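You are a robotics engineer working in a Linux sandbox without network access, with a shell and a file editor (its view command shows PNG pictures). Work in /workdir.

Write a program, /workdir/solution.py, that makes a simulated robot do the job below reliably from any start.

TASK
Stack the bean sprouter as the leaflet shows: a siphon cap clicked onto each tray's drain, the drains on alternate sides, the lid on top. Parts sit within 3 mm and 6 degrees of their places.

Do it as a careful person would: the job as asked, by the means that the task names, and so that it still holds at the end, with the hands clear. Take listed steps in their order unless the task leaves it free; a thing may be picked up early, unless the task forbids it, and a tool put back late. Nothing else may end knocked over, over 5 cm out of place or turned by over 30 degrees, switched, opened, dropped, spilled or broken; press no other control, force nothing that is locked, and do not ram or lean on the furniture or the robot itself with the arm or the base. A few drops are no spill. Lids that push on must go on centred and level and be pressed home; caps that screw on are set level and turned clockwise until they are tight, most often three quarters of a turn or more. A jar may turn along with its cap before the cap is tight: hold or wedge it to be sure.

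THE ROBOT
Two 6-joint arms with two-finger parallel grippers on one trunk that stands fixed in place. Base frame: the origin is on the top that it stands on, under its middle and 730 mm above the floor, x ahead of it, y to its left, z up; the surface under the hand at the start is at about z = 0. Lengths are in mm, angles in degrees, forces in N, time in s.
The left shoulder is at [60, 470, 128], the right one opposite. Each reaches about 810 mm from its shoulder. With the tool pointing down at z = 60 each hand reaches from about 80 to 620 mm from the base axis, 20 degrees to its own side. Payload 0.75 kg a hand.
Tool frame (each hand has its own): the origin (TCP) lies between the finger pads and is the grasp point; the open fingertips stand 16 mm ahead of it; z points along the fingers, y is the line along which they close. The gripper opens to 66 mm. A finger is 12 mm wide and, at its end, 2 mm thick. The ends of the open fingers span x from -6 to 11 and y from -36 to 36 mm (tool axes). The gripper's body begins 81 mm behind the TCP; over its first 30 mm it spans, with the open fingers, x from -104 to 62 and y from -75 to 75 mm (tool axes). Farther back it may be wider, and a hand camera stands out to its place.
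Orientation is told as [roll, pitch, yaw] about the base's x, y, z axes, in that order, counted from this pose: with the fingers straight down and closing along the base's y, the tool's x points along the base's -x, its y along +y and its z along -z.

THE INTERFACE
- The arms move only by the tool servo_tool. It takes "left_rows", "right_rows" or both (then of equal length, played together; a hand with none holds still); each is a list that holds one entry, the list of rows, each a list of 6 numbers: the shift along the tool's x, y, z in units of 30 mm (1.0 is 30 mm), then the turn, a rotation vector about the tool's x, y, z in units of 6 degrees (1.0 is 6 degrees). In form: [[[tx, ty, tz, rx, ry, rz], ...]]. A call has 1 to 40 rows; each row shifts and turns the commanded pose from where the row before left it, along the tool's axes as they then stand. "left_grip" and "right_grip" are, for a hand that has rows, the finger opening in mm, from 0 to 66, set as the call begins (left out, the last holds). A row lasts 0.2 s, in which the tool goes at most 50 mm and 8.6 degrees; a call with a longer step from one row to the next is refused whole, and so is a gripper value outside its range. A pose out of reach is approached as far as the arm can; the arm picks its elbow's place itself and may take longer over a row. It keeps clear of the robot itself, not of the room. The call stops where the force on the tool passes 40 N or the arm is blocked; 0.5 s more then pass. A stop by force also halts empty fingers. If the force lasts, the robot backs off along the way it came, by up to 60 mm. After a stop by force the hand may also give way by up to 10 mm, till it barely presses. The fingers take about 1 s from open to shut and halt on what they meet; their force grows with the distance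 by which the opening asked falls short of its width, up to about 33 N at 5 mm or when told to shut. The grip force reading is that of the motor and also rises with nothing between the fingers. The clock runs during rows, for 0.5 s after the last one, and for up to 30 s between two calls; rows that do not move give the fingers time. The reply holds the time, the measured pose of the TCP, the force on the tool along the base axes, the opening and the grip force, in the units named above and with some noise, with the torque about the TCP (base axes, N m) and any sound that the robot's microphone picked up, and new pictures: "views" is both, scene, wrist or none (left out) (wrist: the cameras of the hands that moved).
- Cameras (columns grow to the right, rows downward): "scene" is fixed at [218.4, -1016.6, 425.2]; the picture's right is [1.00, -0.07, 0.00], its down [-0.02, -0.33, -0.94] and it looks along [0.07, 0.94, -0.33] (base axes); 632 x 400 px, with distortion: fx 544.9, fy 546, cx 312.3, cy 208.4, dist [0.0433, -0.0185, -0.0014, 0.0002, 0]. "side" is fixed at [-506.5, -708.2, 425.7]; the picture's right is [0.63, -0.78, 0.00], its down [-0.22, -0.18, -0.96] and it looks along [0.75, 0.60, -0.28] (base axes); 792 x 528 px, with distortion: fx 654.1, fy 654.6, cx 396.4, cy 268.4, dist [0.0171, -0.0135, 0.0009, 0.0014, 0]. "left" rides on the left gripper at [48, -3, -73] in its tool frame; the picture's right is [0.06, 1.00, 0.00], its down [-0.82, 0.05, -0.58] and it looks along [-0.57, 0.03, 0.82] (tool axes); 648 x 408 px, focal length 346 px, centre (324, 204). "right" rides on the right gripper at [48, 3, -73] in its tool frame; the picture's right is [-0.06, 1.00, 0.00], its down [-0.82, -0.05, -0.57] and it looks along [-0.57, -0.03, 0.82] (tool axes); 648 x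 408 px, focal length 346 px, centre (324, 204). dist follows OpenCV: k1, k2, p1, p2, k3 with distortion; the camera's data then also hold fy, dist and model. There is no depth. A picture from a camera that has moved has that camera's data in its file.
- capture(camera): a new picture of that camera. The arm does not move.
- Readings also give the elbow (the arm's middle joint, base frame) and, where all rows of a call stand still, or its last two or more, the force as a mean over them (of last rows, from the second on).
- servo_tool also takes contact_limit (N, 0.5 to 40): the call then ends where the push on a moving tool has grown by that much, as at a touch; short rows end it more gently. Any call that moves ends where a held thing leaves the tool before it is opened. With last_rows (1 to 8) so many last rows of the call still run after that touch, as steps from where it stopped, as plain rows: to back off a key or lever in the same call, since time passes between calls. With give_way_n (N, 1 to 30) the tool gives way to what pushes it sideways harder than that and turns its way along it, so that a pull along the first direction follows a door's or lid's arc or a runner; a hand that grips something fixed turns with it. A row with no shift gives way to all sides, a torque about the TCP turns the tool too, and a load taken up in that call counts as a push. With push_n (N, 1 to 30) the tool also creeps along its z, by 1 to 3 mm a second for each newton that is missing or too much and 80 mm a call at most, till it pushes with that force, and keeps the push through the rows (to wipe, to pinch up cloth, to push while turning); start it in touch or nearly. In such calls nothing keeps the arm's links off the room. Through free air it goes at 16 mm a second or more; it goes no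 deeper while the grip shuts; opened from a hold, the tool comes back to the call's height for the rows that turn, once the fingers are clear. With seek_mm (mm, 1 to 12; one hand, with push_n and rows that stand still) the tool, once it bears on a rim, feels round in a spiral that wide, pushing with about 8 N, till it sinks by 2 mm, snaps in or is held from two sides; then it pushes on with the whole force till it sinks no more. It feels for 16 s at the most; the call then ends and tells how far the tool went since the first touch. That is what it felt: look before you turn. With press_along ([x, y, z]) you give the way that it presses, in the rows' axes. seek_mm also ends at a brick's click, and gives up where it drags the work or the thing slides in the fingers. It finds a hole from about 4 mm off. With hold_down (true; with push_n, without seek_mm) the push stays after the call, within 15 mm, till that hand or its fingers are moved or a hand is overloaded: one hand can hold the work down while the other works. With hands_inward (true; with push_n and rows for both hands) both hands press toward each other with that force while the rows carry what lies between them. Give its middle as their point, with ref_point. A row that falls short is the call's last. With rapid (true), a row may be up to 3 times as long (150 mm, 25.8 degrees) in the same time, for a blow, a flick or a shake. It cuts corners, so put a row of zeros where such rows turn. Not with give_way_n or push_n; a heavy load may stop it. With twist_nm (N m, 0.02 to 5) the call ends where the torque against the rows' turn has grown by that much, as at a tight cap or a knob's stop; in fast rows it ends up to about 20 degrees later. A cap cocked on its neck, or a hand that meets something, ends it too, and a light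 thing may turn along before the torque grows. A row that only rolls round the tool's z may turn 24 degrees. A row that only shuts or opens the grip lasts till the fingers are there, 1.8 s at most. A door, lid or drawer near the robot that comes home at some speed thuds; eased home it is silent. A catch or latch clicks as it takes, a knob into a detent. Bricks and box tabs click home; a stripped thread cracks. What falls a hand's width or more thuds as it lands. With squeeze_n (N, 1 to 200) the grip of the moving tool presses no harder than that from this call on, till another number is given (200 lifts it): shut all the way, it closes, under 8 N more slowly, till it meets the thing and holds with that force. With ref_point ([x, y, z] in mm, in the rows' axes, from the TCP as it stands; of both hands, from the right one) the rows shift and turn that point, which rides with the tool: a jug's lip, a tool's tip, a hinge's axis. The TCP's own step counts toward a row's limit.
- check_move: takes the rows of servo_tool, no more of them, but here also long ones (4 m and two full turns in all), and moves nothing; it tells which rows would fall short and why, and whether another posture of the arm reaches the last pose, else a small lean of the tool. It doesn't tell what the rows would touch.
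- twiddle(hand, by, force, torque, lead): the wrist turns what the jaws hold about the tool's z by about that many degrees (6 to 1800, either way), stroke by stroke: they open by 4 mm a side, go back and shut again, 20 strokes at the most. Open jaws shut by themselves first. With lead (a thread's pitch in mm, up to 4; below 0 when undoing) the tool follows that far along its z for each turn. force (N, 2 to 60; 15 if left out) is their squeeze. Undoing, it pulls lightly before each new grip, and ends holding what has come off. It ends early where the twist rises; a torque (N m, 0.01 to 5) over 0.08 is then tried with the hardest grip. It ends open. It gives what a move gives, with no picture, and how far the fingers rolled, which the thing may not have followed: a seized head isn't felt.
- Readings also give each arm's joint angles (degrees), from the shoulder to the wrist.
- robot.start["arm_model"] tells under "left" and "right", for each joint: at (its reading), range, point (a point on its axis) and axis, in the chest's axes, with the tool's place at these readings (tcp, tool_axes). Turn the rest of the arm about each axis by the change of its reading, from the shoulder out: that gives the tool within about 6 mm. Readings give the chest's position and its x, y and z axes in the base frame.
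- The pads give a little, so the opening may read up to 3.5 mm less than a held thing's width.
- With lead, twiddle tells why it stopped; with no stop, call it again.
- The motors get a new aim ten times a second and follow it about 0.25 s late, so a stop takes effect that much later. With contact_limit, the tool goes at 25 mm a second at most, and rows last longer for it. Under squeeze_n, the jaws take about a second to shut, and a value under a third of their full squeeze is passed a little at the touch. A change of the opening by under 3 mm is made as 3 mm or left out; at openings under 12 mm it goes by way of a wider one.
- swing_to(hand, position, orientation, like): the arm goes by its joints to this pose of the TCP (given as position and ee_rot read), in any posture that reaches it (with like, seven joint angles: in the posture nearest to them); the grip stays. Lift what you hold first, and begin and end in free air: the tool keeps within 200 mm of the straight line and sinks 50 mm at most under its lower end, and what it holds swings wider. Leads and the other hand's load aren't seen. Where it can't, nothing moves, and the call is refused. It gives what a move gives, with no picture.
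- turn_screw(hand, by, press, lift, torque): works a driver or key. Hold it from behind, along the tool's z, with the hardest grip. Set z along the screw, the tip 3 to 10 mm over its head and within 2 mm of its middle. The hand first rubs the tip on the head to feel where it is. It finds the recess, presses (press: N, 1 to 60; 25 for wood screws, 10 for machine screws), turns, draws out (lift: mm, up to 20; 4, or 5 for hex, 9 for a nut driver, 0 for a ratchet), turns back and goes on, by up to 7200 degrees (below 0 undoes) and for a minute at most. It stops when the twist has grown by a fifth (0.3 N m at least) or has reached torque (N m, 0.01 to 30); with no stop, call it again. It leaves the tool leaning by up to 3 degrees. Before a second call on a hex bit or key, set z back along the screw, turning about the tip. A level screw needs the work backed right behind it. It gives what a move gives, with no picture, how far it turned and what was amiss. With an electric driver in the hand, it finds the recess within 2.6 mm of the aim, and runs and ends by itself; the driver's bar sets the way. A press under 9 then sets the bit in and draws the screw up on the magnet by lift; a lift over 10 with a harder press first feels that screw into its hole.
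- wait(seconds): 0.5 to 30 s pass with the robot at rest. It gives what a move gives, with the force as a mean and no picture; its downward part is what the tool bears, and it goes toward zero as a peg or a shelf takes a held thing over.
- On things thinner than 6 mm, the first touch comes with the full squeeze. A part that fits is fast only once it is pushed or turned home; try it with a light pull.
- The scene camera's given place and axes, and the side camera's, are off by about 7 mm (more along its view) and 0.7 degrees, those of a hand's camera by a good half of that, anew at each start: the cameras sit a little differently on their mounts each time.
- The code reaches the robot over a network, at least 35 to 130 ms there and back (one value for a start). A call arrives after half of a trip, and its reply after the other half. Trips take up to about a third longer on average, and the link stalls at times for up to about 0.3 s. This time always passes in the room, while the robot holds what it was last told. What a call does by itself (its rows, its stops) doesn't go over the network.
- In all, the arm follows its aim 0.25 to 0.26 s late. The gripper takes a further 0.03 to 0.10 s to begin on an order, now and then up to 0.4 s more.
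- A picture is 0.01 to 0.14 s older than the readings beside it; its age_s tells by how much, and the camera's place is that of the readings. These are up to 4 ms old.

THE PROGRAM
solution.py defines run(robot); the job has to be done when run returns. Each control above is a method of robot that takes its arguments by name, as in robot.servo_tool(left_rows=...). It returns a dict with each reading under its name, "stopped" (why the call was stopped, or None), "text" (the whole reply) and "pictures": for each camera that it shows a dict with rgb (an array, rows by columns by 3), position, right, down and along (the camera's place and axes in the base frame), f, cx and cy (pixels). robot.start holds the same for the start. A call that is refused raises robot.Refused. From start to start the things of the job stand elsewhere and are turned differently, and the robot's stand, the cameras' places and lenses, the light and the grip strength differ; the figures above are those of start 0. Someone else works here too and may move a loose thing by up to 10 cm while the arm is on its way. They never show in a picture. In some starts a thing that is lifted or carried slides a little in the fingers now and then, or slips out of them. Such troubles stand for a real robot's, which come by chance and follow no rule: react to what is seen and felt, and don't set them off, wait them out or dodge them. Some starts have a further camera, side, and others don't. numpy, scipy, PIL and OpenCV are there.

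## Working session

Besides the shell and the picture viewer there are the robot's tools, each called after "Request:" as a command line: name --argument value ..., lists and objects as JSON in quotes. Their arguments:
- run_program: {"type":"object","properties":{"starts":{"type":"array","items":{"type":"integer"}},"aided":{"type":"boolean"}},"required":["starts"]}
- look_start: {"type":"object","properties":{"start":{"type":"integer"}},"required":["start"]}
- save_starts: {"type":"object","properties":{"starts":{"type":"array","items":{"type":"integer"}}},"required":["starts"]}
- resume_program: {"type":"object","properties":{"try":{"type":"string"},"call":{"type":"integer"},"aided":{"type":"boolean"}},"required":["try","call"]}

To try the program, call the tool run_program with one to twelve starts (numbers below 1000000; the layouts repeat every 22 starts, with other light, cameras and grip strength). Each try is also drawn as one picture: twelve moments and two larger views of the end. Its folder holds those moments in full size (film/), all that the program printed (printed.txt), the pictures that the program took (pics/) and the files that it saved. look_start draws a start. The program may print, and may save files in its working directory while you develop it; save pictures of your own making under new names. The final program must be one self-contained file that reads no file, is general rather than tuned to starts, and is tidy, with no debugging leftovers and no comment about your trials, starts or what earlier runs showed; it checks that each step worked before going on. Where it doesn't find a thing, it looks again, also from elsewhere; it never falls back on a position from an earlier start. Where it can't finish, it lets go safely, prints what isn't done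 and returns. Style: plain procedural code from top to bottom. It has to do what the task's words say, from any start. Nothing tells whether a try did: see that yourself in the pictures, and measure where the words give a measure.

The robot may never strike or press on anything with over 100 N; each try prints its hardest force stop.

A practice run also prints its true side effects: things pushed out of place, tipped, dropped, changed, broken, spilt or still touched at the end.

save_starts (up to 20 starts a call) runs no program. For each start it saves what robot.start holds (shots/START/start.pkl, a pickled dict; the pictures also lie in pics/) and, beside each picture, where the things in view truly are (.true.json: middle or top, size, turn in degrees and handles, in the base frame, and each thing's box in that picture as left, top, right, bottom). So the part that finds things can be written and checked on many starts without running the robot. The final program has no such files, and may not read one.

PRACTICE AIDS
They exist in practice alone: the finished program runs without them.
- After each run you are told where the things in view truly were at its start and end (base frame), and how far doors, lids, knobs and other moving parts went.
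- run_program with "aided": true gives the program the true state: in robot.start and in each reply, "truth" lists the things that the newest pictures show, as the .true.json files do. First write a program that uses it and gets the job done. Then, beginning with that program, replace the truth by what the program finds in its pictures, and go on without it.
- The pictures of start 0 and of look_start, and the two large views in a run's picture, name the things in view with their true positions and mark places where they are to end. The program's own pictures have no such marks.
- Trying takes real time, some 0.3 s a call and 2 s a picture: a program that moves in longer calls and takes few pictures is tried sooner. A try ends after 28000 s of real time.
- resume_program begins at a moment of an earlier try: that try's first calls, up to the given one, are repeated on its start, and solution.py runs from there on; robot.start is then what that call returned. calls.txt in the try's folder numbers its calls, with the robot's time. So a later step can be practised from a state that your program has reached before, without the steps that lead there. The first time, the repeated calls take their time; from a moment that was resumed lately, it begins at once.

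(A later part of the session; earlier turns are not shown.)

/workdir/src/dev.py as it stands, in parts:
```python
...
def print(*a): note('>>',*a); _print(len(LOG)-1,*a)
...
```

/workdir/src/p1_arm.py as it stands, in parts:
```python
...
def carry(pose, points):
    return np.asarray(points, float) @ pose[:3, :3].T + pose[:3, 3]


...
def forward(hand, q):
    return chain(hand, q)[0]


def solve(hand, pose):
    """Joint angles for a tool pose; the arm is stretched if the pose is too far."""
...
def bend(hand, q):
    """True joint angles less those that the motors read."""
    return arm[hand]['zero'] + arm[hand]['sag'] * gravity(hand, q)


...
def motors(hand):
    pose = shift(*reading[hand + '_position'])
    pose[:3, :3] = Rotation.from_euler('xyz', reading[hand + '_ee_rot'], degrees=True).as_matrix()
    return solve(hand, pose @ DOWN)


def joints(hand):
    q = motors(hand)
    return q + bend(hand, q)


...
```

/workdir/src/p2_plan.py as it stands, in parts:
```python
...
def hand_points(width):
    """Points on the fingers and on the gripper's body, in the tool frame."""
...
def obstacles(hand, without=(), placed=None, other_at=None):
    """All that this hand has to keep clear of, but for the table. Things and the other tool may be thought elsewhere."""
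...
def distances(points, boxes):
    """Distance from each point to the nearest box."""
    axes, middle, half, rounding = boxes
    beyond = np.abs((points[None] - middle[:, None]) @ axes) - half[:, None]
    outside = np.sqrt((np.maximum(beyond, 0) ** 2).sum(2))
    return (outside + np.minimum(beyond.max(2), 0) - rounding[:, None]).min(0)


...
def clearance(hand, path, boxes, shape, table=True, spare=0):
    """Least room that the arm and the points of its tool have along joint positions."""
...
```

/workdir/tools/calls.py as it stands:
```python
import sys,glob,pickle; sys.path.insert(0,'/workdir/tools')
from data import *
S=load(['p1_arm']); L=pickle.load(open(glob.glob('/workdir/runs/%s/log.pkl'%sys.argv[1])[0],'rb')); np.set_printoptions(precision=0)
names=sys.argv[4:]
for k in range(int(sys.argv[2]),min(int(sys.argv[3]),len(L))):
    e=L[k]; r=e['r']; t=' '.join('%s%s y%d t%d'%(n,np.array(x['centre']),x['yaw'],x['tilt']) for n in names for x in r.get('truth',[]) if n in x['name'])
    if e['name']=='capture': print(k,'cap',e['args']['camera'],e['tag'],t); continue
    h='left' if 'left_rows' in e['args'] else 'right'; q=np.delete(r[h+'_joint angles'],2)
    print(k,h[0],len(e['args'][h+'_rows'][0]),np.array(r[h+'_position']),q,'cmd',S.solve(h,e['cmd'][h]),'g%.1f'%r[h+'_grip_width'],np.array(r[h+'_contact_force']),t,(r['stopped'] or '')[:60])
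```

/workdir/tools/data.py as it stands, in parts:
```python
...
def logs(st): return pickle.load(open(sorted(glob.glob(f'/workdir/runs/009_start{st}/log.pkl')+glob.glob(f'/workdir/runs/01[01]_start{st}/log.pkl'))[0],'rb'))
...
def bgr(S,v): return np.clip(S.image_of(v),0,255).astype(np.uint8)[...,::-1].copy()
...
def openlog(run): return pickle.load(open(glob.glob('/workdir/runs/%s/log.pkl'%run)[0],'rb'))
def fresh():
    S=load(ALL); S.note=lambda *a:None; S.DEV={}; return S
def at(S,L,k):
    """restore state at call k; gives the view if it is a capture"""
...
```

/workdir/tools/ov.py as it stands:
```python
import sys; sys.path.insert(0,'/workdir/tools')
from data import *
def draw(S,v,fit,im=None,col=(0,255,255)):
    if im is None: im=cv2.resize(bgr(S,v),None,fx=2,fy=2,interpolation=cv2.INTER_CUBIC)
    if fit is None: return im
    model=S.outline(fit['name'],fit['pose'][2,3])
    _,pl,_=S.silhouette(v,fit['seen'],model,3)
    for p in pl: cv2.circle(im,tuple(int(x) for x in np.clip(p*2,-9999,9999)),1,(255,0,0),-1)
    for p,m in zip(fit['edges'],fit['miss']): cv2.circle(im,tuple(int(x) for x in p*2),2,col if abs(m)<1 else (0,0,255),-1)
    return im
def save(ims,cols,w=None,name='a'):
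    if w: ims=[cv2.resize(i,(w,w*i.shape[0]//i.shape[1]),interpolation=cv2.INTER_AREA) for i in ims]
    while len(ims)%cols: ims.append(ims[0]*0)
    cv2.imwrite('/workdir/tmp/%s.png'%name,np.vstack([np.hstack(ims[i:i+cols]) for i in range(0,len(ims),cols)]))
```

View /workdir/runs/021_start5/film.png

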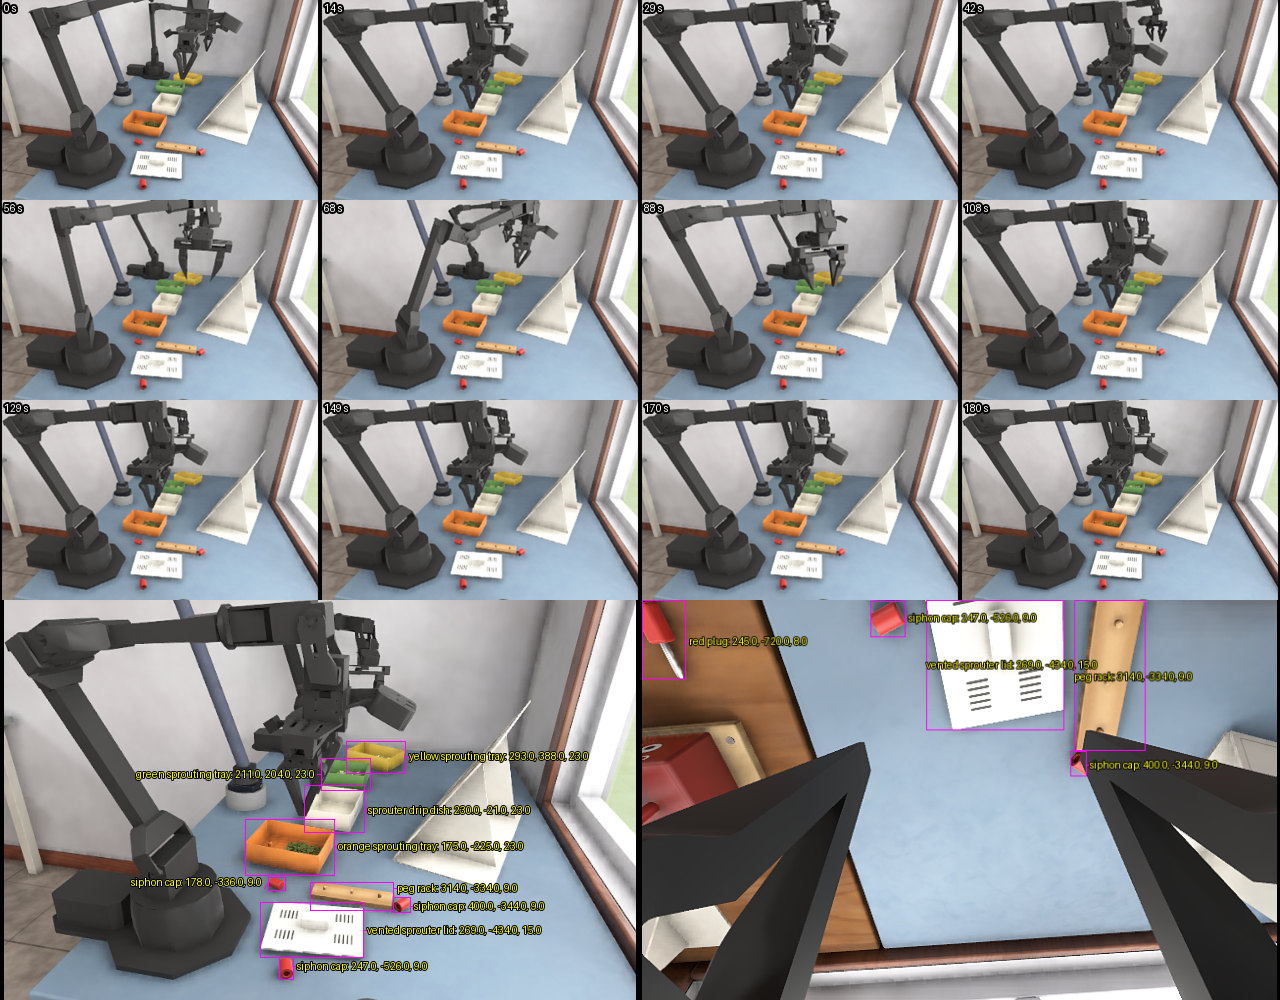

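```bash
cd /workdir; python3 - <<'E'
import sys; sys.path.insert(0,'tools')
from ov import *
for st in range(22):
    try: L=logs(st)
    except: continue
    T={}
    for e in L:
        for t in e['r'].get('truth',[]): T.setdefault(t['name'],set()).add(tuple(t['centre']))
    print(st,sorted(T.get('red plug',[]))[-1:], sorted(T['yellow sprouting tray'])[:1], sorted(T['green sprouting tray'])[:1],sorted(T['orange sprouting tray'])[:1],sorted(T['sprouter drip dish'])[:1],[k for k in T if not any(w in k for w in ('plug','tray','dish','lid','cap','rack','leaflet'))])
E
grep -v "in hand\|watch" runs/021_start6/notes.txt | cut -c1-170 | sed -n 1,60p; python3 tools/calls.py 021_start6 222 232
```

```text
0 [(245.0, -670.0, 8.0)] [(278.0, 425.0, 23.0)] [(270.0, 222.0, 23.0)] [(323.0, -176.0, 23.0)] [(234.0, 12.0, 23.0)] ['red lead']
1 [(245.0, -670.0, 8.0)] [(364.0, 403.0, 23.0)] [(277.0, 182.0, 23.0)] [(153.0, -151.0, 23.0)] [(221.0, 3.0, 23.0)] ['red lead']
2 [(245.0, -720.0, 8.0)] [(420.0, 281.0, 23.0)] [(179.0, 131.0, 23.0)] [(298.0, -230.0, 23.0)] [(245.0, -49.0, 23.0)] ['red lead']
3 [(245.0, -670.0, 8.0)] [(294.0, 372.0, 23.0)] [(296.0, 185.0, 23.0)] [(239.0, -182.0, 23.0)] [(296.0, 5.0, 23.0)] ['red lead']
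4 [(245.0, -670.0, 8.0)] [(267.0, 413.0, 23.0)] [(194.0, 204.0, 23.0)] [(231.0, -148.0, 23.0)] [(250.0, 29.0, 23.0)] ['red lead']
5 [(245.0, -720.0, 8.0)] [(293.0, 388.0, 23.0)] [(211.0, 204.0, 23.0)] [(175.0, -225.0, 23.0)] [(230.0, -21.0, 23.0)] ['red lead']
6 [(245.0, -670.0, 8.0)] [(236.0, 321.0, 23.0)] [(288.0, 158.0, 23.0)] [(224.0, -182.0, 23.0)] [(200.0, -8.0, 23.0)] ['red lead']
7 [(245.0, -670.0, 8.0)] [(240.0, 325.0, 23.0)] [(225.0, 171.0, 23.0)] [(281.0, -165.0, 23.0)] [(293.0, -3.0, 23.0)] ['red lead']
8 [(245.0, -670.0, 8.0)] [(293.0, 415.0, 23.0)] [(110.0, 161.0, 23.0)] [(270.0, -168.0, 23.0)] [(294.0, -15.0, 23.0)] ['red lead']
9 [(245.0, -670.0, 8.0)] [(253.0, 388.0, 23.0)] [(327.0, 175.0, 23.0)] [(259.0, -180.0, 23.0)] [(267.0, -23.0, 23.0)] ['red lead']
10 [(245.0, -670.0, 8.0)] [(379.0, 437.0, 23.0)] [(212.0, 215.0, 23.0)] [(244.0, -170.0, 23.0)] [(206.0, 13.0, 23.0)] ['red lead']
11 [(245.0, -670.0, 8.0)] [(464.0, 321.0, 23.0)] [(280.0, 318.0, 23.0)] [(314.0, -144.0, 23.0)] [(194.0, 38.0, 23.0)] ['red lead']
12 [(245.0, -720.0, 8.0)] [(273.0, 352.0, 23.0)] [(279.0, 133.0, 23.0)] [(288.0, -220.0, 23.0)] [(187.0, -32.0, 23.0)] ['red lead']
13 [(245.0, -670.0, 8.0)] [(317.0, 458.0, 23.0)] [(160.0, 188.0, 23.0)] [(274.0, -152.0, 23.0)] [(283.0, -2.0, 23.0)] ['red lead']
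14 [(245.0, -670.0, 8.0)] [(327.0, 379.0, 23.0)] [(275.0, 195.0, 23.0)] [(302.0, -149.0, 23.0)] [(135.0, 14.0, 23.0)] ['red lead']
15 [(245.0, -670.0, 8.0)] [(317.0, 441.0, 23.0)] [(250.0, 192.0, 23.0)] [(266.0, -169.0, 23.0)] [(258.0, 10.0, 23.0)] ['red lead']
16 [(245.0, -670.0, 8.0)] [(259.0, 445.0, 23.0)] [(240.0, 199.0, 23.0)] [(291.0, -153.0, 23.0)] [(213.0, 13.0, 23.0)] ['red lead']
17 [(245.0, -670.0, 8.0)] [(308.0, 383.0, 23.0)] [(69.0, 167.0, 23.0)] [(291.0, -157.0, 23.0)] [(265.0, 11.0, 23.0)] ['red lead']
18 [(245.0, -670.0, 8.0)] [(277.0, 404.0, 23.0)] [(162.0, 196.0, 23.0)] [(305.0, -146.0, 23.0)] [(271.0, 28.0, 23.0)] ['red lead']
19 [(245.0, -670.0, 8.0)] [(274.0, 377.0, 23.0)] [(160.0, 155.0, 23.0)] [(228.0, -142.0, 23.0)] [(287.0, 12.0, 23.0)] ['red lead']
20 [(245.0, -670.0, 8.0)] [(384.0, 436.0, 23.0)] [(197.0, 257.0, 23.0)] [(278.0, -145.0, 23.0)] [(180.0, -5.0, 23.0)] ['red lead']
21 [(245.0, -670.0, 8.0)] [(352.0, 439.0, 23.0)] [(288.0, 254.0, 23.0)] [(256.0, -153.0, 23.0)] [(172.0, 25.0, 23.0)] ['red lead']
0 == find the parts
48 == stack the green tray
50 look green [ 0.4 0.4 -0.5 -3.3 -0.3 0.1] 0.64 0.54 2.5652101039886475
52 above [ 0.5 -0.6 0.3 2.9 -0.1 -0.3] 0.9 0.22
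60 grip green 2.6 [ 0.2 -0.9 1.1]
62 !! stopped in row 24 left hand: the held thing left the tool; the commanded pose is now the
62 >> Trying again: the right arm was stopped: stopped in row 24 left hand: the held thing left the tool; the commanded pose is now the measured one.
74 found green [290.6 154.3 0.3] 168.96584479453387 0.718743040984547 1.2273872585674375
76 look green [-1.7 -0.6 -0.7 -2.1 0.3 0.7] 0.6 0.5 2.678725004196167
78 above [ 1.4 -0.4 0.5 1.7 -0.4 -0.9] 0.91 0.22
84 grip green 2.6 [0.3 0.5 1.5]
87 ref [-1.3 -0.1 -0.4 -0.2 -0.2 0.1] 0.94 0.84
105 after [ 0.1 -0.8 1. 0. 0.8 -0.1] 0.97 gap 2.0
105 == click a cap into the green tray
110 inspect cap1 [ 381.5 -247.4 9.3] [-1. 0.2 -0.9 0.9 -1.2 -0. ] vote 1.87 0.93
113 above cap [0.8 0.8 0.4] axis 2 'vote -0.01' 0.89
120 grip cap1 17.0 [-0.5 0.6 0.6]
133 above cap [ 4.2 -1.6 -0.3] axis 2 'vote 2.27' 0.99
138 grip cap1 16.6 [ 0.9 0.7 -0.1]
150 above cap [1.4 0.2 0.1] axis 1 'vote 0.98' 0.85
157 grip cap1 16.6 [-0.2 -0. 0.1]
162 tray [-0. -0.8 1.2 -0. 0.3 0.1] 0.89 0.16
171 aim [-0. 0.4 5.6] T[ 2. -0.4 6.5] t2
173 low [-1.6 -0.4 -7.9] T[ 1. -0.4 -6.5] t3
174 off [-1.7 -0.5 -7.9] 1.3862799053299093
178 tray [ 1.4 0.4 1.3 -0.1 0.4 0.1] 1.0 0.17
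178 on drain 1.0 T[ 0. -0.4 -14.5] t0
186 !! snap
186 pressed 2 [ 0.4 -3.9 -5.6] {'' 'snap'} [2.5 12.3 18.7] None T[ 0. -0.4 -15.5] t2
188 == stack the yellow tray
192 look yellow [ 0.9 1.1 1.3 0.2 0.4 -0. ] 0.99 0.82 2.586266279220581
194 above [-2.8 -2.1 -1.9 -0.4 -0.4 0.1] 0.79 0.23
200 grip yellow 2.6 [-0.9 -0.1 1.1]
203 ref [-0.7 2. -0.4 -0. 0.4 0.2] 0.99 0.88
221 after [ 0.3 -0.4 0.2 0.2 -0.2 0.2] 1.0 gap 0.7
221 == click a cap into the yellow tray
226 inspect cap2 [ 134.8 -305.9 9.1] [-0.4 0.3 2.7 0.2 1.3 0. ] vote 0.95 1.0
229 above cap [-0.4 -0.5 -0.9] axis 1 'vote 2.62' 0.98
230 >> Trying again: the right arm was stopped: a pose was out of reach.
235 inspect cap2 [ 137.3 -307. 9.5] [-0.6 0.1 1.1 -0.2 0.4 -0. ] vote 0.80 1.0
238 above cap [-1.7 -0. -1.5] axis 1 'vote 1.34' 1.0
240 >> Trying again: the right arm was stopped: a pose was out of reach.
245 inspect cap2 [ 138.3 -307.4 10.1] [-0.8 -0.1 0.5 -0.1 -0.5 0. ] vote 0.63 1.0
248 above cap [-1.8 0.3 -2.6] axis 1 'vote 2.37' 1.0
252 >> Trying again: the right arm was stopped: a pose was out of reach.
257 inspect cap2 [ 138.7 -307.8 10.9] [ 0.1 -0. 0.3 0.2 -0.3 -0. ] vote 0.45 1.0
260 above cap [-2.3 0.5 -2.4] axis 1 'vote 1.62' 0.98
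262 >> Trying again: the right arm was stopped: a pose was out of reach.
267 inspect cap2 [ 138.9 -307.9 10.8] [-0.1 0. 0.2 0.2 -0.6 -0. ] vote 0.75 0.99
270 above cap [-2.4 0.2 -2.4] axis 1 'vote 2.43' 0.99
274 >> Trying again: the right arm was stopped: a pose was out of reach.
279 inspect cap2 [ 139.1 -308. 10.9] [ 0. 0. 0.3 0.1 -0.4 -0. ] vote 0.64 0.99
282 above cap [-2.2 0.4 -2.2] axis 1 'vote 2.50' 0.99
286 >> Trying again: the right arm was stopped: a pose was out of reach.
291 inspect cap2 [ 139.3 -308.1 10.9] [-0.1 0.1 -0.1 -0.3 -0.8 0. ] vote 0.73 1.0
294 above cap [-2.4 0.4 -2.2] axis 1 'vote 1.46' 0.98
298 >> Trying again: the right arm was stopped: a pose was out of reach.
303 inspect cap2 [ 139.2 -308. 11. ] [ 0.3 -0.2 -0.2 0.1 -0.7 -0. ] vote 0.91 1.0
306 above cap [-2.3 0.6 -2.1] axis 1 'vote 1.36' 0.99
310 >> Trying again: the right arm was stopped: a pose was out of reach.
222 l 39 [257. 457. 250.] [ -1. -31. 115.   5.  96.   0.] cmd [  2. -32. 114.  -5.  96.   1.] g26.6 [10. -1.  6.]  
223 l 5 [256. 457. 250.] [ -1. -31. 115.   5.  96.   0.] cmd [  2. -32. 114.  -5.  96.   1.] g65.9 [6. 0. 2.]  
224 r 32 [ 273. -471.  248.] [ -0. -28. 113.  -0.  94.   2.] cmd [  1. -28. 112.  -1.  94.   3.] g65.9 [10. -0.  6.]  
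225 r 38 [ 205. -339.   93.] [  20.  -11.  135.   22.   78. -138.] cmd [  20.  -10.  135.   22.   79. -138.] g65.9 [ 1. -1.  6.]  
226 cap right  
227 r 5 [ 205. -339.   93.] [  20.  -11.  135.   22.   78. -138.] cmd [  20.  -10.  135.   22.   79. -138.] g44.0 [ 1. -0.  5.]  
228 r 7 [ 144. -311.   52.] [  22.   -1.  145.   37.   75. -150.] cmd [  22.    0.  145.   36.   75. -149.] g44.0 [ 4. -2.  8.]  
229 cap right  
230 r 2 [ 141. -313.   44.] [  22.    1.  146.   37.   73. -151.] cmd [  22.    3.  146.   37.   73. -151.] g44.0 [2. 1. 8.]  
231 r 40 [ 273. -471.  245.] [  0. -28. 113.  -1.  94.   2.] cmd [  1. -29. 113.  -1.  95.   3.] g44.0 [ 3.  1. -9.]  
```

```bash
cd /workdir; cat runs/021_start7/notes.txt | cut -c1-170 | sed -n 20,100p
```

```text
125 above cap [-9.4 -2.1 -0.2] axis 1 'vote 1.05' 0.92
133 grip cap0 16.4 [-0.3 -0.5 0.9]
135 in hand [-0.8 -0.4 -0. -0.4 0.1 -0.1] 0.95 0.45
137 in hand [ 0.4 0.1 -0.7 -0.3 0.9 -0. ] 1.01 0.47
137 tray [-1. 0.3 1.5 0.1 0.1 0.5] 0.93 0.55
146 aim [1.2 0.5 6.4] T[0.4 0. 7.5] t1
148 low [ 0. -0.5 -6.7] T[-0.6 0. -6.5] t1
149 in hand [ 4.5 -0.2 -4.2 0. -17.5 -0. ] 0.69 0.34
149 off [ 1.6 -8.4 -10.3] 18.04042882447616
151 in hand [-2.6 0.2 0.8 0.1 22.8 0.2] 0.99 0.46
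151 tray [ 0.1 1. 1.1 0.2 0. -0.1] 0.85 0.51
160 aim [ 0.5 -0.1 4.3] T[-1.6 2. 8.5] t6
162 low [ 0.1 -1.5 -6.4] T[-1.6 1. -1.5] t7
163 in hand [ 2.6 -0.3 0.3 -0.6 -20.1 0. ] 0.61 0.3
163 off [ 1.1 -7.9 -5.3] 20.694909012262833
165 in hand [-2.9 0.2 3.1 1.1 17.2 0.1] 0.99 0.47
165 tray [ 0.4 -0.7 0.9 -0.3 0.2 0.1] 0.81 0.51
168 aim [ 0.8 -1.2 6.5] T[-0.6 0. 8.5] t3
171 low [ 0.5 -2.6 -3.6] T[-0.6 -1. -1.5] t3
172 in hand [ 2.6 0. -1.1 0.2 -14.2 -0.1] 0.49 0.24
172 off [ 0.5 -2.6 -3.6] 0.16451364268466778
174 in hand [-0.7 -0. 1.1 0.1 0.3 -0. ] 0.95 0.45
174 tray [-0.7 1. 1.1 0. -0.2 -0.3] 0.76 0.47
180 aim [-0.2 2.3 6.2] T[-0.6 2. 7.5] t1
182 low [ 0.2 -0.9 -9. ] T[ 0.4 0. -7.5] t2
183 in hand [ 7.3 -0.2 0.2 -0.6 -43.2 -0. ] 0.67 0.34
183 off [ 3.4 -15.7 -5.5] 43.88990226911194
185 in hand [-6.3 0.1 2.5 0.8 47.5 0.1] 0.92 0.44
185 tray [0.4 1.1 1.3 0.1 0.1 0.2] 0.75 0.46
193 aim [2.1 0.6 5.8] T[0.4 2. 9.5] t5
196 low [ 0.7 -1.1 -8.6] T[-0.6 1. -4.5] t6
197 in hand [ 2.2 -0.1 0.1 -0.1 -18. 0. ] 0.68 0.33
197 off [ 2. -6.7 -7.9] 18.71441930960156
199 in hand [-2.6 0.1 2.8 -0.1 14.9 -0. ] 0.97 0.47
199 tray [ 0.6 -0.5 1.3 -0. 0.2 0.1] 0.77 0.49
204 aim [-2.2 0.4 5.6] T[-2.6 2. 7.5] t2
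207 low [-2.6 1.4 -2. ] T[-3.6 3. -0.5] t2
208 in hand [ 3.4 -0.1 -1.7 -0.2 -17.2 -0. ] 0.48 0.23
208 off [-2.6 1.4 -2. ] 0.2200692519638769
209 >> Trying again: the cap does not go over the drain.
220 inspect cap0 [151.6 -83.3 11.3] [ -0.2 0.9 0.8 0.2 0.1 -107.5] vote 0.76 0.99
223 above cap [-1.1 0. -0.5] axis 1 'vote 0.98' 0.95
229 grip cap0 16.4 [ 0.2 -0.3 1.4]
231 in hand [ 0.6 -0.3 0.1 0.5 0.3 -0. ] 0.82 0.35
233 in hand [ 0.4 0.1 -0.8 -0.7 0.7 0.1] 0.99 0.43
233 tray [-0.6 0.8 1.3 0.1 -0.1 -0.5] 0.79 0.47
241 aim [0.5 0.1 6.5] T[-0.6 0. 7.5] t1
244 low [ -0.3 -2.1 -11.7] T[ -0.6 0. -11.5] t1
245 in hand [ 7.1 -0.2 -4.8 0.3 -29.3 -0.2] 0.68 0.34
245 off [ 2.5 -14.6 -14.8] 30.51932873078222
247 in hand [-4.4 0. 3.3 0. 36.9 -0. ] 1.0 0.44
247 tray [-1. 0.2 1.1 -0. 0.1 0.7] 0.74 0.43
253 aim [0.2 0.4 5.6] T[-1.6 3. 10.5] t6
255 low [ 0.2 -0.5 -6.8] T[-1.6 2. -2.5] t8
256 in hand [ 1.1 0.1 1.3 0.1 -17.4 0.1] 0.68 0.33
256 off [ 1.4 -4.9 -4.9] 17.909891832672834
258 in hand [-2.1 -0. 1.5 -0.1 12.7 0.1] 1.0 0.43
258 tray [ 0.5 -0.6 1.3 -0. 0.1 0.2] 0.69 0.43
265 aim [ 0.6 -1.2 6.6] T[0.4 0. 9.5] t2
267 low [ 0.4 -2. -6.7] T[-0.6 0. -4.5] t3
268 in hand [ 3.3 0. -1.4 -0.1 -17.3 0.1] 0.52 0.26
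268 off [ 2. -8.6 -7.5] 17.89241299351718
270 in hand [-2.8 0. 2.1 0.2 18.7 -0. ] 0.97 0.42
270 tray [-1.1 1.5 1.6 0.1 0.1 0.5] 0.78 0.48
279 aim [-0.1 1.1 5. ] T[-1.8 3. 7.5] t3
282 low [ 0.5 -1.1 -16.3] T[ 0.2 1. -13.5] t7
283 in hand [ 6.1 -0.1 -1.3 0.5 -33.1 0.3] 0.83 0.42
283 off [ 3.4 -13.1 -15.4] 34.41570709232595
285 in hand [-0.1 0.1 -1.2 0.7 -0.2 -0. ] 0.78 0.39
285 tray [-6. 9. -0.3 0. -0. -1.4] 0.34 0.2
285 >> Trying again: green is not where it was.
290 !! stopped in row 2 right hand: the force on the tool passed its limit at 41 N the reading
290 >> Trying again: the right arm was stopped: stopped in row 2 right hand: the force on the tool passed its limit at 41 N the readings are from after the stop; the comm
295 !! stopped in row 2 right hand: the force on the tool passed its limit at 40 N the reading
295 >> Trying again: the right arm was stopped: stopped in row 2 right hand: the force on the tool passed its limit at 40 N the readings are from after the stop; the comm
300 !! stopped in row 2 right hand: the force on the tool passed its limit at 42 N the reading
300 >> Trying again: the right arm was stopped: stopped in row 2 right hand: the force on the tool passed its limit at 42 N the readings are from after the stop; the comm
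305 !! stopped in row 2 right hand: the force on the tool passed its limit at 40 N the reading
305 >> Trying again: the right arm was stopped: stopped in row 2 right hand: the force on the tool passed its limit at 40 N the readings are from after the stop; the comm
310 !! stopped in row 2 right hand: the force on the tool passed its limit at 40 N the reading
310 >> Trying again: the right arm was stopped: stopped in row 2 right hand: the force on the tool passed its limit at 40 N the readings are from after the stop; the comm
```

```bash
cd /workdir; cat src/x_probe.py; python3 - <<'E'
import sys; sys.path.insert(0,'tools')
from ov import *
S=fresh()
for run in ('021_start6','021_start0'):
  L=openlog(run)
  for k,e in enumerate(L):
    if 'out of reach' in e['r'].get('text',''):
        at(S,L,k); h='right'
        q=S.solve(h,e['cmd'][h]); b=S.obstacles(h,without=list(S.where))
        sh=S.hand_points(e['r'][h+'_grip_width'])
        d=S.distances(S.carry(S.forward(h,q),sh),b)
        print(run,k,q,S.motors(h),'bend',S.bend(h,q),'room cmd %.1f motors %.1f true %.1f'%(S.clearance(h,[q],b,sh,False),S.clearance(h,[S.motors(h)],b,sh,False),S.clearance(h,[S.joints(h)],b,sh,False)),sh[d.argmin()],S.carry(S.forward(h,q),sh[d.argmin()]))
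        print('   ',e['r']['text'].split('chest axes')[1][50:])
E
ls runs/018_start3; head -c 1500 runs/018_start3/printed.txt
```

```text
def run(r):
    global robot
    robot=r; begin_arms()
    for h in HANDS: go(h,park(h))
    h='right'; rng=np.random.default_rng(start_number()); out=[]; t0=time.time()
    q0=solve(h,arm[h]['command'])
    while len(out)<700:
        a=rng.uniform(-30,70); rad=rng.uniform(90,330); z=rng.uniform(10,260)
        T=shift(60+rad*np.cos(np.radians(a)),-470+rad*np.sin(np.radians(a)),z)@turn(2,rng.uniform(0,360))@turn(1,-rng.uniform(-30,60))@DOWN
        q=solve(h,T)
        if in_range(q)<0 or abs(q[0])>100: continue
        path=np.linspace(q0,q,41); P=[forward(h,x) for x in path]
        if clearance(h,[q],obstacles(h),hand_points(66),table=False)>60 and rng.random()<.8: continue
        rows=[[float(v) for v in to_steps(inverse(a)@b)/[30,30,30,6,6,6]] for a,b in zip(P,P[1:])]
        try: t=robot.r.check_move(right_rows=[rows])['text']
        except Exception as e: t='EXC '+str(e)
        out.append((path,t))
    pickle.dump(out,open('probe.pkl','wb')); print(time.time()-t0)
021_start6 230 [  22.11    3.13  145.66   36.68   73.19 -150.76] [  22.17    1.13  145.58   37.02   73.3  -150.65] bend [-1.24  0.36  0.11  1.21  1.1  -3.04] room cmd 4.4 motors 6.2 true 6.9 [ 22.    65.33 -81.  ] [ 172.38 -407.36   79.07]
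    0]]
021_start6 240 [  22.44    4.24  146.39   37.79   71.37 -151.84] [  22.09    1.83  145.55   36.66   73.25 -151.05] bend [-1.24  0.36  0.13  1.21  1.1  -3.04] room cmd 2.4 motors 6.3 true 7.0 [ 22.    65.33 -81.  ] [ 169.52 -405.9    72.27]
    0]]
021_start6 252 [  22.75    8.16  146.18   38.28   67.37 -155.47] [  22.54    4.8   145.68   37.69   69.87 -153.42] bend [-1.24  0.34  0.18  1.22  1.1  -3.04] room cmd 7.1 motors 9.1 true 9.4 [ 22.    65.33 -81.  ] [ 174.37 -404.95   54.29]
    0]]
021_start6 262 [  21.82    4.22  145.98   37.17   72.05 -152.05] [  22.08    1.89  145.55   37.05   73.34 -151.11] bend [-1.24  0.36  0.13  1.21  1.1  -3.04] room cmd 4.2 motors 6.2 true 6.8 [ 22.    65.33 -81.  ] [ 172.22 -407.73   73.47]
    0]]
021_start6 274 [  22.14    8.78  147.12   39.12   66.35 -156.72] [  21.84    2.61  145.57   37.06   72.59 -151.55] bend [-1.24  0.34  0.2   1.22  1.1  -3.04] room cmd 2.9 motors 6.9 true 7.6 [ 22.    65.33 -81.  ] [ 170.72 -406.9    49.93]
    0]]
021_start6 286 [  21.93    8.21  146.58   38.44   67.69 -155.16] [  21.73    2.07  146.11   37.43   71.46 -152.28] bend [-1.24  0.34  0.18  1.22  1.1  -3.04] room cmd 4.2 motors 6.4 true 7.0 [ 22.    65.33 -81.  ] [ 172.13 -407.23   54.75]
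    0]]
021_start6 298 [  21.95    9.26  146.38   38.52   67.3  -155.75] [  22.22    4.96  145.65   37.79   69.86 -153.35] bend [-1.24  0.34  0.19  1.22  1.1  -3.04] room cmd 5.0 motors 9.2 true 9.6 [ 22.    65.33 -81.  ] [ 172.96 -407.07   51.37]
    0]]
021_start6 310 [  21.66    8.87  146.38   38.74   66.42 -156.22] [  22.19    3.16  145.73   37.17   71.38 -151.78] bend [-1.24  0.34  0.19  1.22  1.1  -3.04] room cmd 6.1 motors 7.2 true 7.7 [-28.    65.33 -81.  ] [ 147.45 -388.72   87.89]
    0]]
021_start0 578 [ 67.7   17.67  78.63   7.89  59.5  155.26] [ 70.63  49.28  13.23   0.11 113.94 162.01] bend [-0.5  -0.5  -0.11  2.16 -2.05  1.97] room cmd 99.0 motors -50.0 true -50.0 [  25.  -62. -111.] [171.19   3.73 290.48]
    0]]
021_start0 877 [ 70.38  53.84  11.5   -1.08 115.45 162.12] [ 70.46  50.51  12.92   0.47 112.93 162.48] bend [-0.5  -0.68  0.23  2.18 -2.32  1.97] room cmd -50.0 motors -50.0 true -50.0 [ -30.  -62. -111.] [182.6   18.78 293.22]
    0]]
calls.txt
film
film.png
log.pkl
notes.txt
pics
printed.txt
probe.pkl
solution.py
2 70.71038150787354
```

```bash
cd /workdir; cat runs/021_start0/notes.txt | cut -c1-150 | awk '$1>130 && $1<610'
```

```text
135 aim [0.1 1.1 6. ] T[0.1 2.2 8.5] t2
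138 low [ 0.3 -1.4 -11.6] T[ 0.1 0.2 -9.5] t6
139 in hand [ 3. -0.3 -1.2 -0. -17.4 0.1] 0.78 0.35
139 off [ -0.5 -7.8 -12.1] 18.473264021201036
141 in hand [-2.2 0.2 1.8 0.2 15.2 0.1] 0.99 0.46
141 tray [-0.7 0.2 0.9 -0.2 -0.3 0.1] 0.93 0.53
147 aim [ 0. -1.9 6.3] T[0.1 0.2 9.5] t2
150 low [ -0.7 -3.6 -11.8] T[ 0.1 -0.8 -9.5] t1
151 in hand [ 4.3 -0.4 -2.4 -0.1 -21.9 0.4] 0.66 0.29
151 off [ -1.8 -12.1 -13.2] 23.19999818680777
153 in hand [-3.5 0.5 3.7 0.3 27.1 -0.3] 1.0 0.49
153 tray [-0.2 0.6 0.9 -0.1 -0.3 0.3] 0.94 0.52
162 aim [0.6 3.5 9.5] T[ 1.9 5.1 11.5] t3
165 low [ 1.3 3.5 -2.5] T[ 1.9 5.1 -0.5] t4
166 in hand [ 1.7 -0.1 -0.7 0.2 -12.1 -0. ] 0.51 0.23
166 off [ 0.9 -0.6 -2.9] 12.05260463568158
168 in hand [-1.7 0.2 2. 0.2 10.8 -0. ] 0.92 0.46
168 tray [-1.4 -0.5 0.3 -0.2 -1. 0.1] 0.54 0.31
171 aim [2.1 0.1 5.7] T[ 2.9 -0.9 7.5] t3
174 low [ -0.2 -2.4 -14.6] T[ 0.9 -0.9 -12.5] t3
175 in hand [-0.8 -0. 0. -0.2 6.8 -0.1] 0.61 0.32
175 off [ -0.1 -0.3 -14.5] 5.394166351821289
179 tray [-1.7 -0.5 0.4 -0.6 -1.2 0.1] 0.55 0.36
179 on drain 0.90063477 T[ 0.9 0.1 -14.5] t0
186 !! snap
186 pressed 3 [ 0.9 -1.7 -4.3] {'' 'snap'} [5.7 16.9 23.2] None T[ 0.9 0.1 -15.5] t1
188 == stack the yellow tray
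192 look yellow [-0.9 0.2 0.8 0.2 0.5 -0.1] 1.01 0.79 2.6403348445892334
194 above [ 0.4 -0.3 -0.2 -0.5 -0.5 0.2] 0.96 0.29
200 grip yellow 2.3 [ 0.2 -0.2 0.2]
203 ref [ 2.6 0. -1.1 -0.3 0.3 -0.3] 0.94 0.85
205 watch [-1.2 2.4 28. 1.3 0. -0.5] 0.79 gap 29.3
209 watch [-0.2 1.9 9.8 0.3 -0.2 0.1] 0.76 gap 10.4
216 watch [ 0.8 -1.3 12.7 0.1 -0.9 -0. ] 0.75 gap 13.9
220 watch [ 0.9 -1.7 2.3 -1.5 0.2 -0. ] 0.88 gap 3.9
223 after [ 1. -0.1 0.3 0.4 -0.1 -0.2] 0.95 gap 0.8
223 == click a cap into the yellow tray
229 inspect cap1 [ 151.2 -291.4 9.8] [ 1.4 -0.5 0. 0.3 -0.8 -0. ] vote 0.69 1.0
233 above cap [0. 0. 0.] axis 0 []
233 >> Trying again: cap1 is not where it was.
245 inspect cap2 [ 170.1 -359.1 9.6] [ 0.5 2.1 0.1 0.9 -0.3 -0. ] vote 0.96 0.98
248 above cap [-1. -4.7 -2. ] axis 1 'vote 1.06' 0.97
255 grip cap2 16.7 [ 0.1 0.9 -0.8]
259 in hand [ 5.1 0.1 -7.4 0.7 -22.2 0.1] 1.0 0.49
268 above cap [0. 0. 0.] axis 0 []
268 >> Trying again: cap2 is not where it was.
280 inspect cap1 [ 159.8 -303. 8.4] [ 0.1 -0.8 0.9 -1.1 1.1 88.7] vote 0.90 0.99
283 above cap [-1. -1.7 -0.4] axis 1 'vote 1.37' 0.71
291 grip cap1 16.8 [-0.1 0.2 -0.7]
293 in hand [-1. 0. -0. -0.3 1.6 0. ] 0.81 0.39
295 in hand [-0.8 0.1 1.2 -0.3 -1.8 0.1] 0.96 0.46
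295 tray [ 0.1 -0.8 0.7 0.2 0.2 0.2] 0.93 0.47
304 aim [1.7 2.3 7.5] T[2.9 3.8 6.5] t1
307 low [1.9 2. 0.5] T[ 2.9 3.8 -0.5] t1
308 in hand [-0.2 0.2 0.1 -0.2 1.4 0.1] 0.9 0.44
308 off [1.7 1.5 0.6] 0.8434624080247167
310 in hand [-0.8 0.1 1.3 -0.2 -2. 0.1] 0.96 0.47
310 tray [-0. 0. 0.7 0.1 0.2 0.1] 0.95 0.58
314 aim [ 0.3 -0.2 6.3] T[1.9 2.8 4.5] t2
315 low [-1. -2.5 -6.1] T[-0.9 -0.1 -8.5] t4
316 in hand [-0.1 0. 0.4 0.1 -0.3 0. ] 0.83 0.41
316 off [-1. -2.6 -5.7] 0.6208718281969814
320 tray [-0.4 0.1 0.7 0.3 0.2 0.1] 0.92 0.6
320 on drain 1.0 T[ 0.1 -0.1 -14.5] t0
330 !! snap
330 pressed 4 [ 0.3 1.7 -4.5] {'' 'snap'} [1.8 0.9 19.9] None T[ -0.9 -0.1 -15.5] t1
332 == stack the orange tray
336 look orange [ 0.3 1. 0.5 -0.5 -0.9 -0.3] 0.94 0.83 1.8929133415222168
338 above [-1.6 -1.8 -0.6 0.2 0.6 0.1] 0.92 0.25
346 grip orange 2.3 [0.3 0.4 0.5]
349 ref [ 3. 1.5 -1.7 0.2 -0.8 0.1] 0.87 0.81
351 watch [-4. -4.2 23.9 -0.5 1.6 -0.7] 0.82 gap 26.4
355 watch [-1.8 1.4 12.4 -0.6 -0.6 0.6] 0.64 gap 13.7
362 watch [-0.8 -0.2 10.8 -0.1 -0.4 -0.4] 0.72 gap 11.4
366 watch [ 1.1 -0.1 2.1 0.2 -0.8 -0. ] 0.61 gap 3.3
369 after [ 0.5 -0. 1.2 -0.1 -0.9 -0. ] 0.71 gap 2.4
369 == click a cap into the orange tray
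374 inspect cap0 [ 170.5 -201.4 5.9] [-0.8 -2.7 -1.9 0.2 -2.2 -0. ] vote 1.54 1.0
377 above cap [-0.5 0.9 0.9] axis 3 'vote 0.00' 1.0
384 grip cap0 16.6 [-0.1 0.5 -0.7]
387 in hand [ 1.1 0.5 -2.4 0.4 0.1 -0. ] 0.74 0.37
396 above cap [-0.6 7.1 -1.9] axis 1 'vote 1.41' 0.85
404 grip cap0 16.9 [-0.3 0.5 0.4]
406 in hand [-0.4 0.4 -1.7 0.1 0.9 0.1] 0.83 0.39
408 in hand [ 2. 0.3 2. -0.2 -17.7 -0.1] 0.59 0.24
408 tray [ 0.5 0.8 0.6 -0.1 -0.3 -0.3] 0.89 0.49
415 aim [ 0.3 -0.4 6.2] T[0.1 2.2 5.5] t17
418 low [0.9 0.7 2.4] T[1.1 2.2 1.5] t16
419 in hand [-2.4 -0. 0.8 0. 15.1 0. ] 0.78 0.33
419 off [1.2 6.1 3.7] 15.411783235593322
421 in hand [ 0.5 -0.1 -1.4 0.2 0.8 -0.1] 0.99 0.43
421 tray [0.8 0.2 1.1 0. 0. 0.1] 0.89 0.34
430 aim [ 0.5 -0.7 6.2] T[1.1 0.2 6.5] t1
433 low [ 1.5 -0.3 -14.6] T[ 0.1 0.2 -14.5] t5
434 in hand [ 3. -0.1 -1.4 0.2 -15.9 -0.1] 0.95 0.4
434 off [ 0.9 -6.5 -15.4] 17.48055773269836
436 in hand [-0.8 0.1 2.4 -0. 3. 0.1] 0.66 0.28
436 tray [ 0.8 -0.3 0. 0.1 0.3 -0.4] 0.86 0.46
445 aim [ 0.8 -1.3 7.7] T[0.1 1.2 6.5] t11
448 low [ 0.5 -0.9 2. ] T[0.1 1.2 0.5] t11
449 in hand [ 0.6 0.1 -0.5 -0.2 -3.1 -0. ] 0.84 0.35
449 off [ 0.5 -2.1 1.5] 2.558390386547141
451 in hand [-2.1 -0.1 0.7 0.1 13.9 -0. ] 0.83 0.36
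451 tray [ 0.3 -0.7 1.1 -0.1 -0.2 0. ] 0.99 0.44
455 aim [-0.4 1.4 6.2] T[0.1 2.2 6.5] t1
457 low [ 0.7 -0.1 -11.2] T[ 1.1 0.2 -10.5] t4
458 in hand [ 2.7 -0.1 -1.3 0.1 -14.6 0. ] 0.9 0.39
458 off [ 0.2 -5.8 -12. ] 16.112329391600554
460 in hand [-0.3 0.4 3.5 -0.3 0.1 -0.1] 0.78 0.33
460 tray [-0.6 -0.6 1. -0. -0.2 -0. ] 0.92 0.47
469 aim [ 2.5 -0.9 4.8] T[3.1 1.2 3.5] t13
472 low [ 2.2 -0.5 2.3] T[2.1 2.2 1.5] t11
473 in hand [ 0.7 -0. -2. 0. -3.1 0.1] 0.9 0.37
473 off [ 2.1 -1.8 0.3] 2.888058219802305
475 in hand [-2.3 -0.3 0.4 -0.2 14.8 0. ] 1.0 0.42
475 tray [-0. 0.6 1.1 0. -0.1 0.1] 0.99 0.36
484 aim [-1.4 0.2 8.1] T[-0.9 1.2 8.5] t0
487 low [-0.8 -0.3 -2.5] T[-0.9 1.2 -2.5] t1
488 in hand [ 1.6 -0.1 -0.7 -0.2 -9. -0. ] 0.93 0.38
488 off [-1.1 -3.7 -3.1] 9.380971132222617
489 >> Trying again: the cap does not go over the drain.
502 inspect cap0 [ 158. -192.9 9.6] [ -1.7 2.5 1.1 0.2 0.1 -121.5] vote 0.82 1.0
505 above cap [-1.4 -0.1 -1.5] axis 1 'vote 1.38' 0.77
513 grip cap0 16.7 [ 0.3 -0.6 -0.3]
515 in hand [-1.2 -0.5 0.5 -0.5 -0.9 0. ] 0.87 0.39
517 in hand [ 0.3 0. 0.1 0.3 -0.1 -0. ] 0.56 0.25
517 tray [-2.1 0.9 0.7 -0.1 -0.6 0.4] 0.84 0.44
523 aim [-0.6 0.1 6.3] T[-0.9 -0.8 5.5] t2
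525 low [ 1. -0.5 -6.6] T[ 0.1 0.2 -7.5] t1
526 in hand [ 4.5 -0.3 -2.9 0.2 -21.2 -0.1] 0.84 0.36
526 off [ 0. -9.1 -8.6] 21.87972893621783
528 in hand [ 0.1 -0.2 1.8 0. -1.2 0.1] 0.61 0.25
528 tray [ 0.1 -0.2 0.6 0. -0.2 0.2] 0.62 0.33
528 >> Trying again: the cap has turned in the fingers.
541 inspect cap0 [ 153.4 -190.9 9.2] [ -7.9 3. 2.7 0.6 1. -60.9] vote 0.78 1.0
544 above cap [-2.7 0.3 -2.3] axis 0 'vote 1.46' 0.84
551 grip cap0 16.7 [ 0.6 -0.3 1.1]
553 in hand [-0.9 -0.2 -0.1 -0.3 -1. 0. ] 0.81 0.33
555 in hand [ 1.7 0.2 -0.9 0.5 -6.7 -0. ] 0.5 0.2
555 tray [-0.6 0. 0.6 -0.2 -0.4 0.1] 0.81 0.42
560 aim [-0.2 -0.1 5.4] T[-0.1 -0.9 4.5] t1
563 low [-0.3 -1.1 -1.3] T[-0.1 -0.9 -2.5] t2
564 in hand [ 3.7 -0.2 -3. 0.2 -14.8 -0.2] 0.7 0.28
564 off [-0.9 -7.7 -3.9] 14.8919492743695
566 in hand [-2.6 0.1 1.7 0.2 18.2 -0. ] 0.56 0.24
566 tray [ 0.6 0.5 0.3 0. 0.3 -0. ] 0.43 0.23
571 aim [ 0.4 -0.2 6.5] T[0.9 1.1 6.5] t1
574 low [ 1.2 -0.5 -2.3] T[ 0.9 1.1 -2.5] t2
575 in hand [ 4.2 -0.4 -2.9 -0. -19.3 -0. ] 0.81 0.35
575 off [ 0.2 -8.5 -4.6] 19.614292759919238
577 in hand [-0.4 0.5 3. -0.3 0.3 -0. ] 0.52 0.21
577 tray [-4.5 1.8 -2.4 -0.1 0. -1.2] 0.56 0.3
578 >> Trying again: the right arm was stopped: a pose was out of reach.
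591 inspect cap0 [ 141.4 -188.3 9.6] [ -5.5 2. 1.9 0.5 0.4 -87.2] vote 0.90 1.0
594 above cap [-2.3 0.1 -2.2] axis 1 'vote 1.45' 0.81
601 grip cap0 16.6 [ 0.2 0.1 -0.4]
603 in hand [-0.7 0. -1. 0.1 0.1 -0. ] 0.85 0.38
605 in hand [ 3.3 0.2 -1.1 -0.2 -22.8 0. ] 0.68 0.29
605 tray [ 4.6 -2.4 1. -0.1 -0.2 1.2] 0.86 0.49
605 >> Trying again: the cap has turned in the fingers.
```

```bash
cd /workdir; python3 - <<'E'
import sys; sys.path.insert(0,'tools')
from ov import *
S=fresh(); ims=[]
for run,ks in (('021_start0',(139,141,295,308,406,408,434,436,517,605)),('021_start7',(135,137,149,183,283))):
    L=openlog(run)
    for k in ks:
        v=at(S,L,k); im=bgr(S,v)[70:230,244:404]
        im=cv2.resize(im,(320,320),interpolation=cv2.INTER_CUBIC); cv2.putText(im,str(k)+L[k]['tag'],(5,16),0,.5,(255,255,255),1); ims.append(im)
save(ims,5)
E
```

```text
(no output)
```

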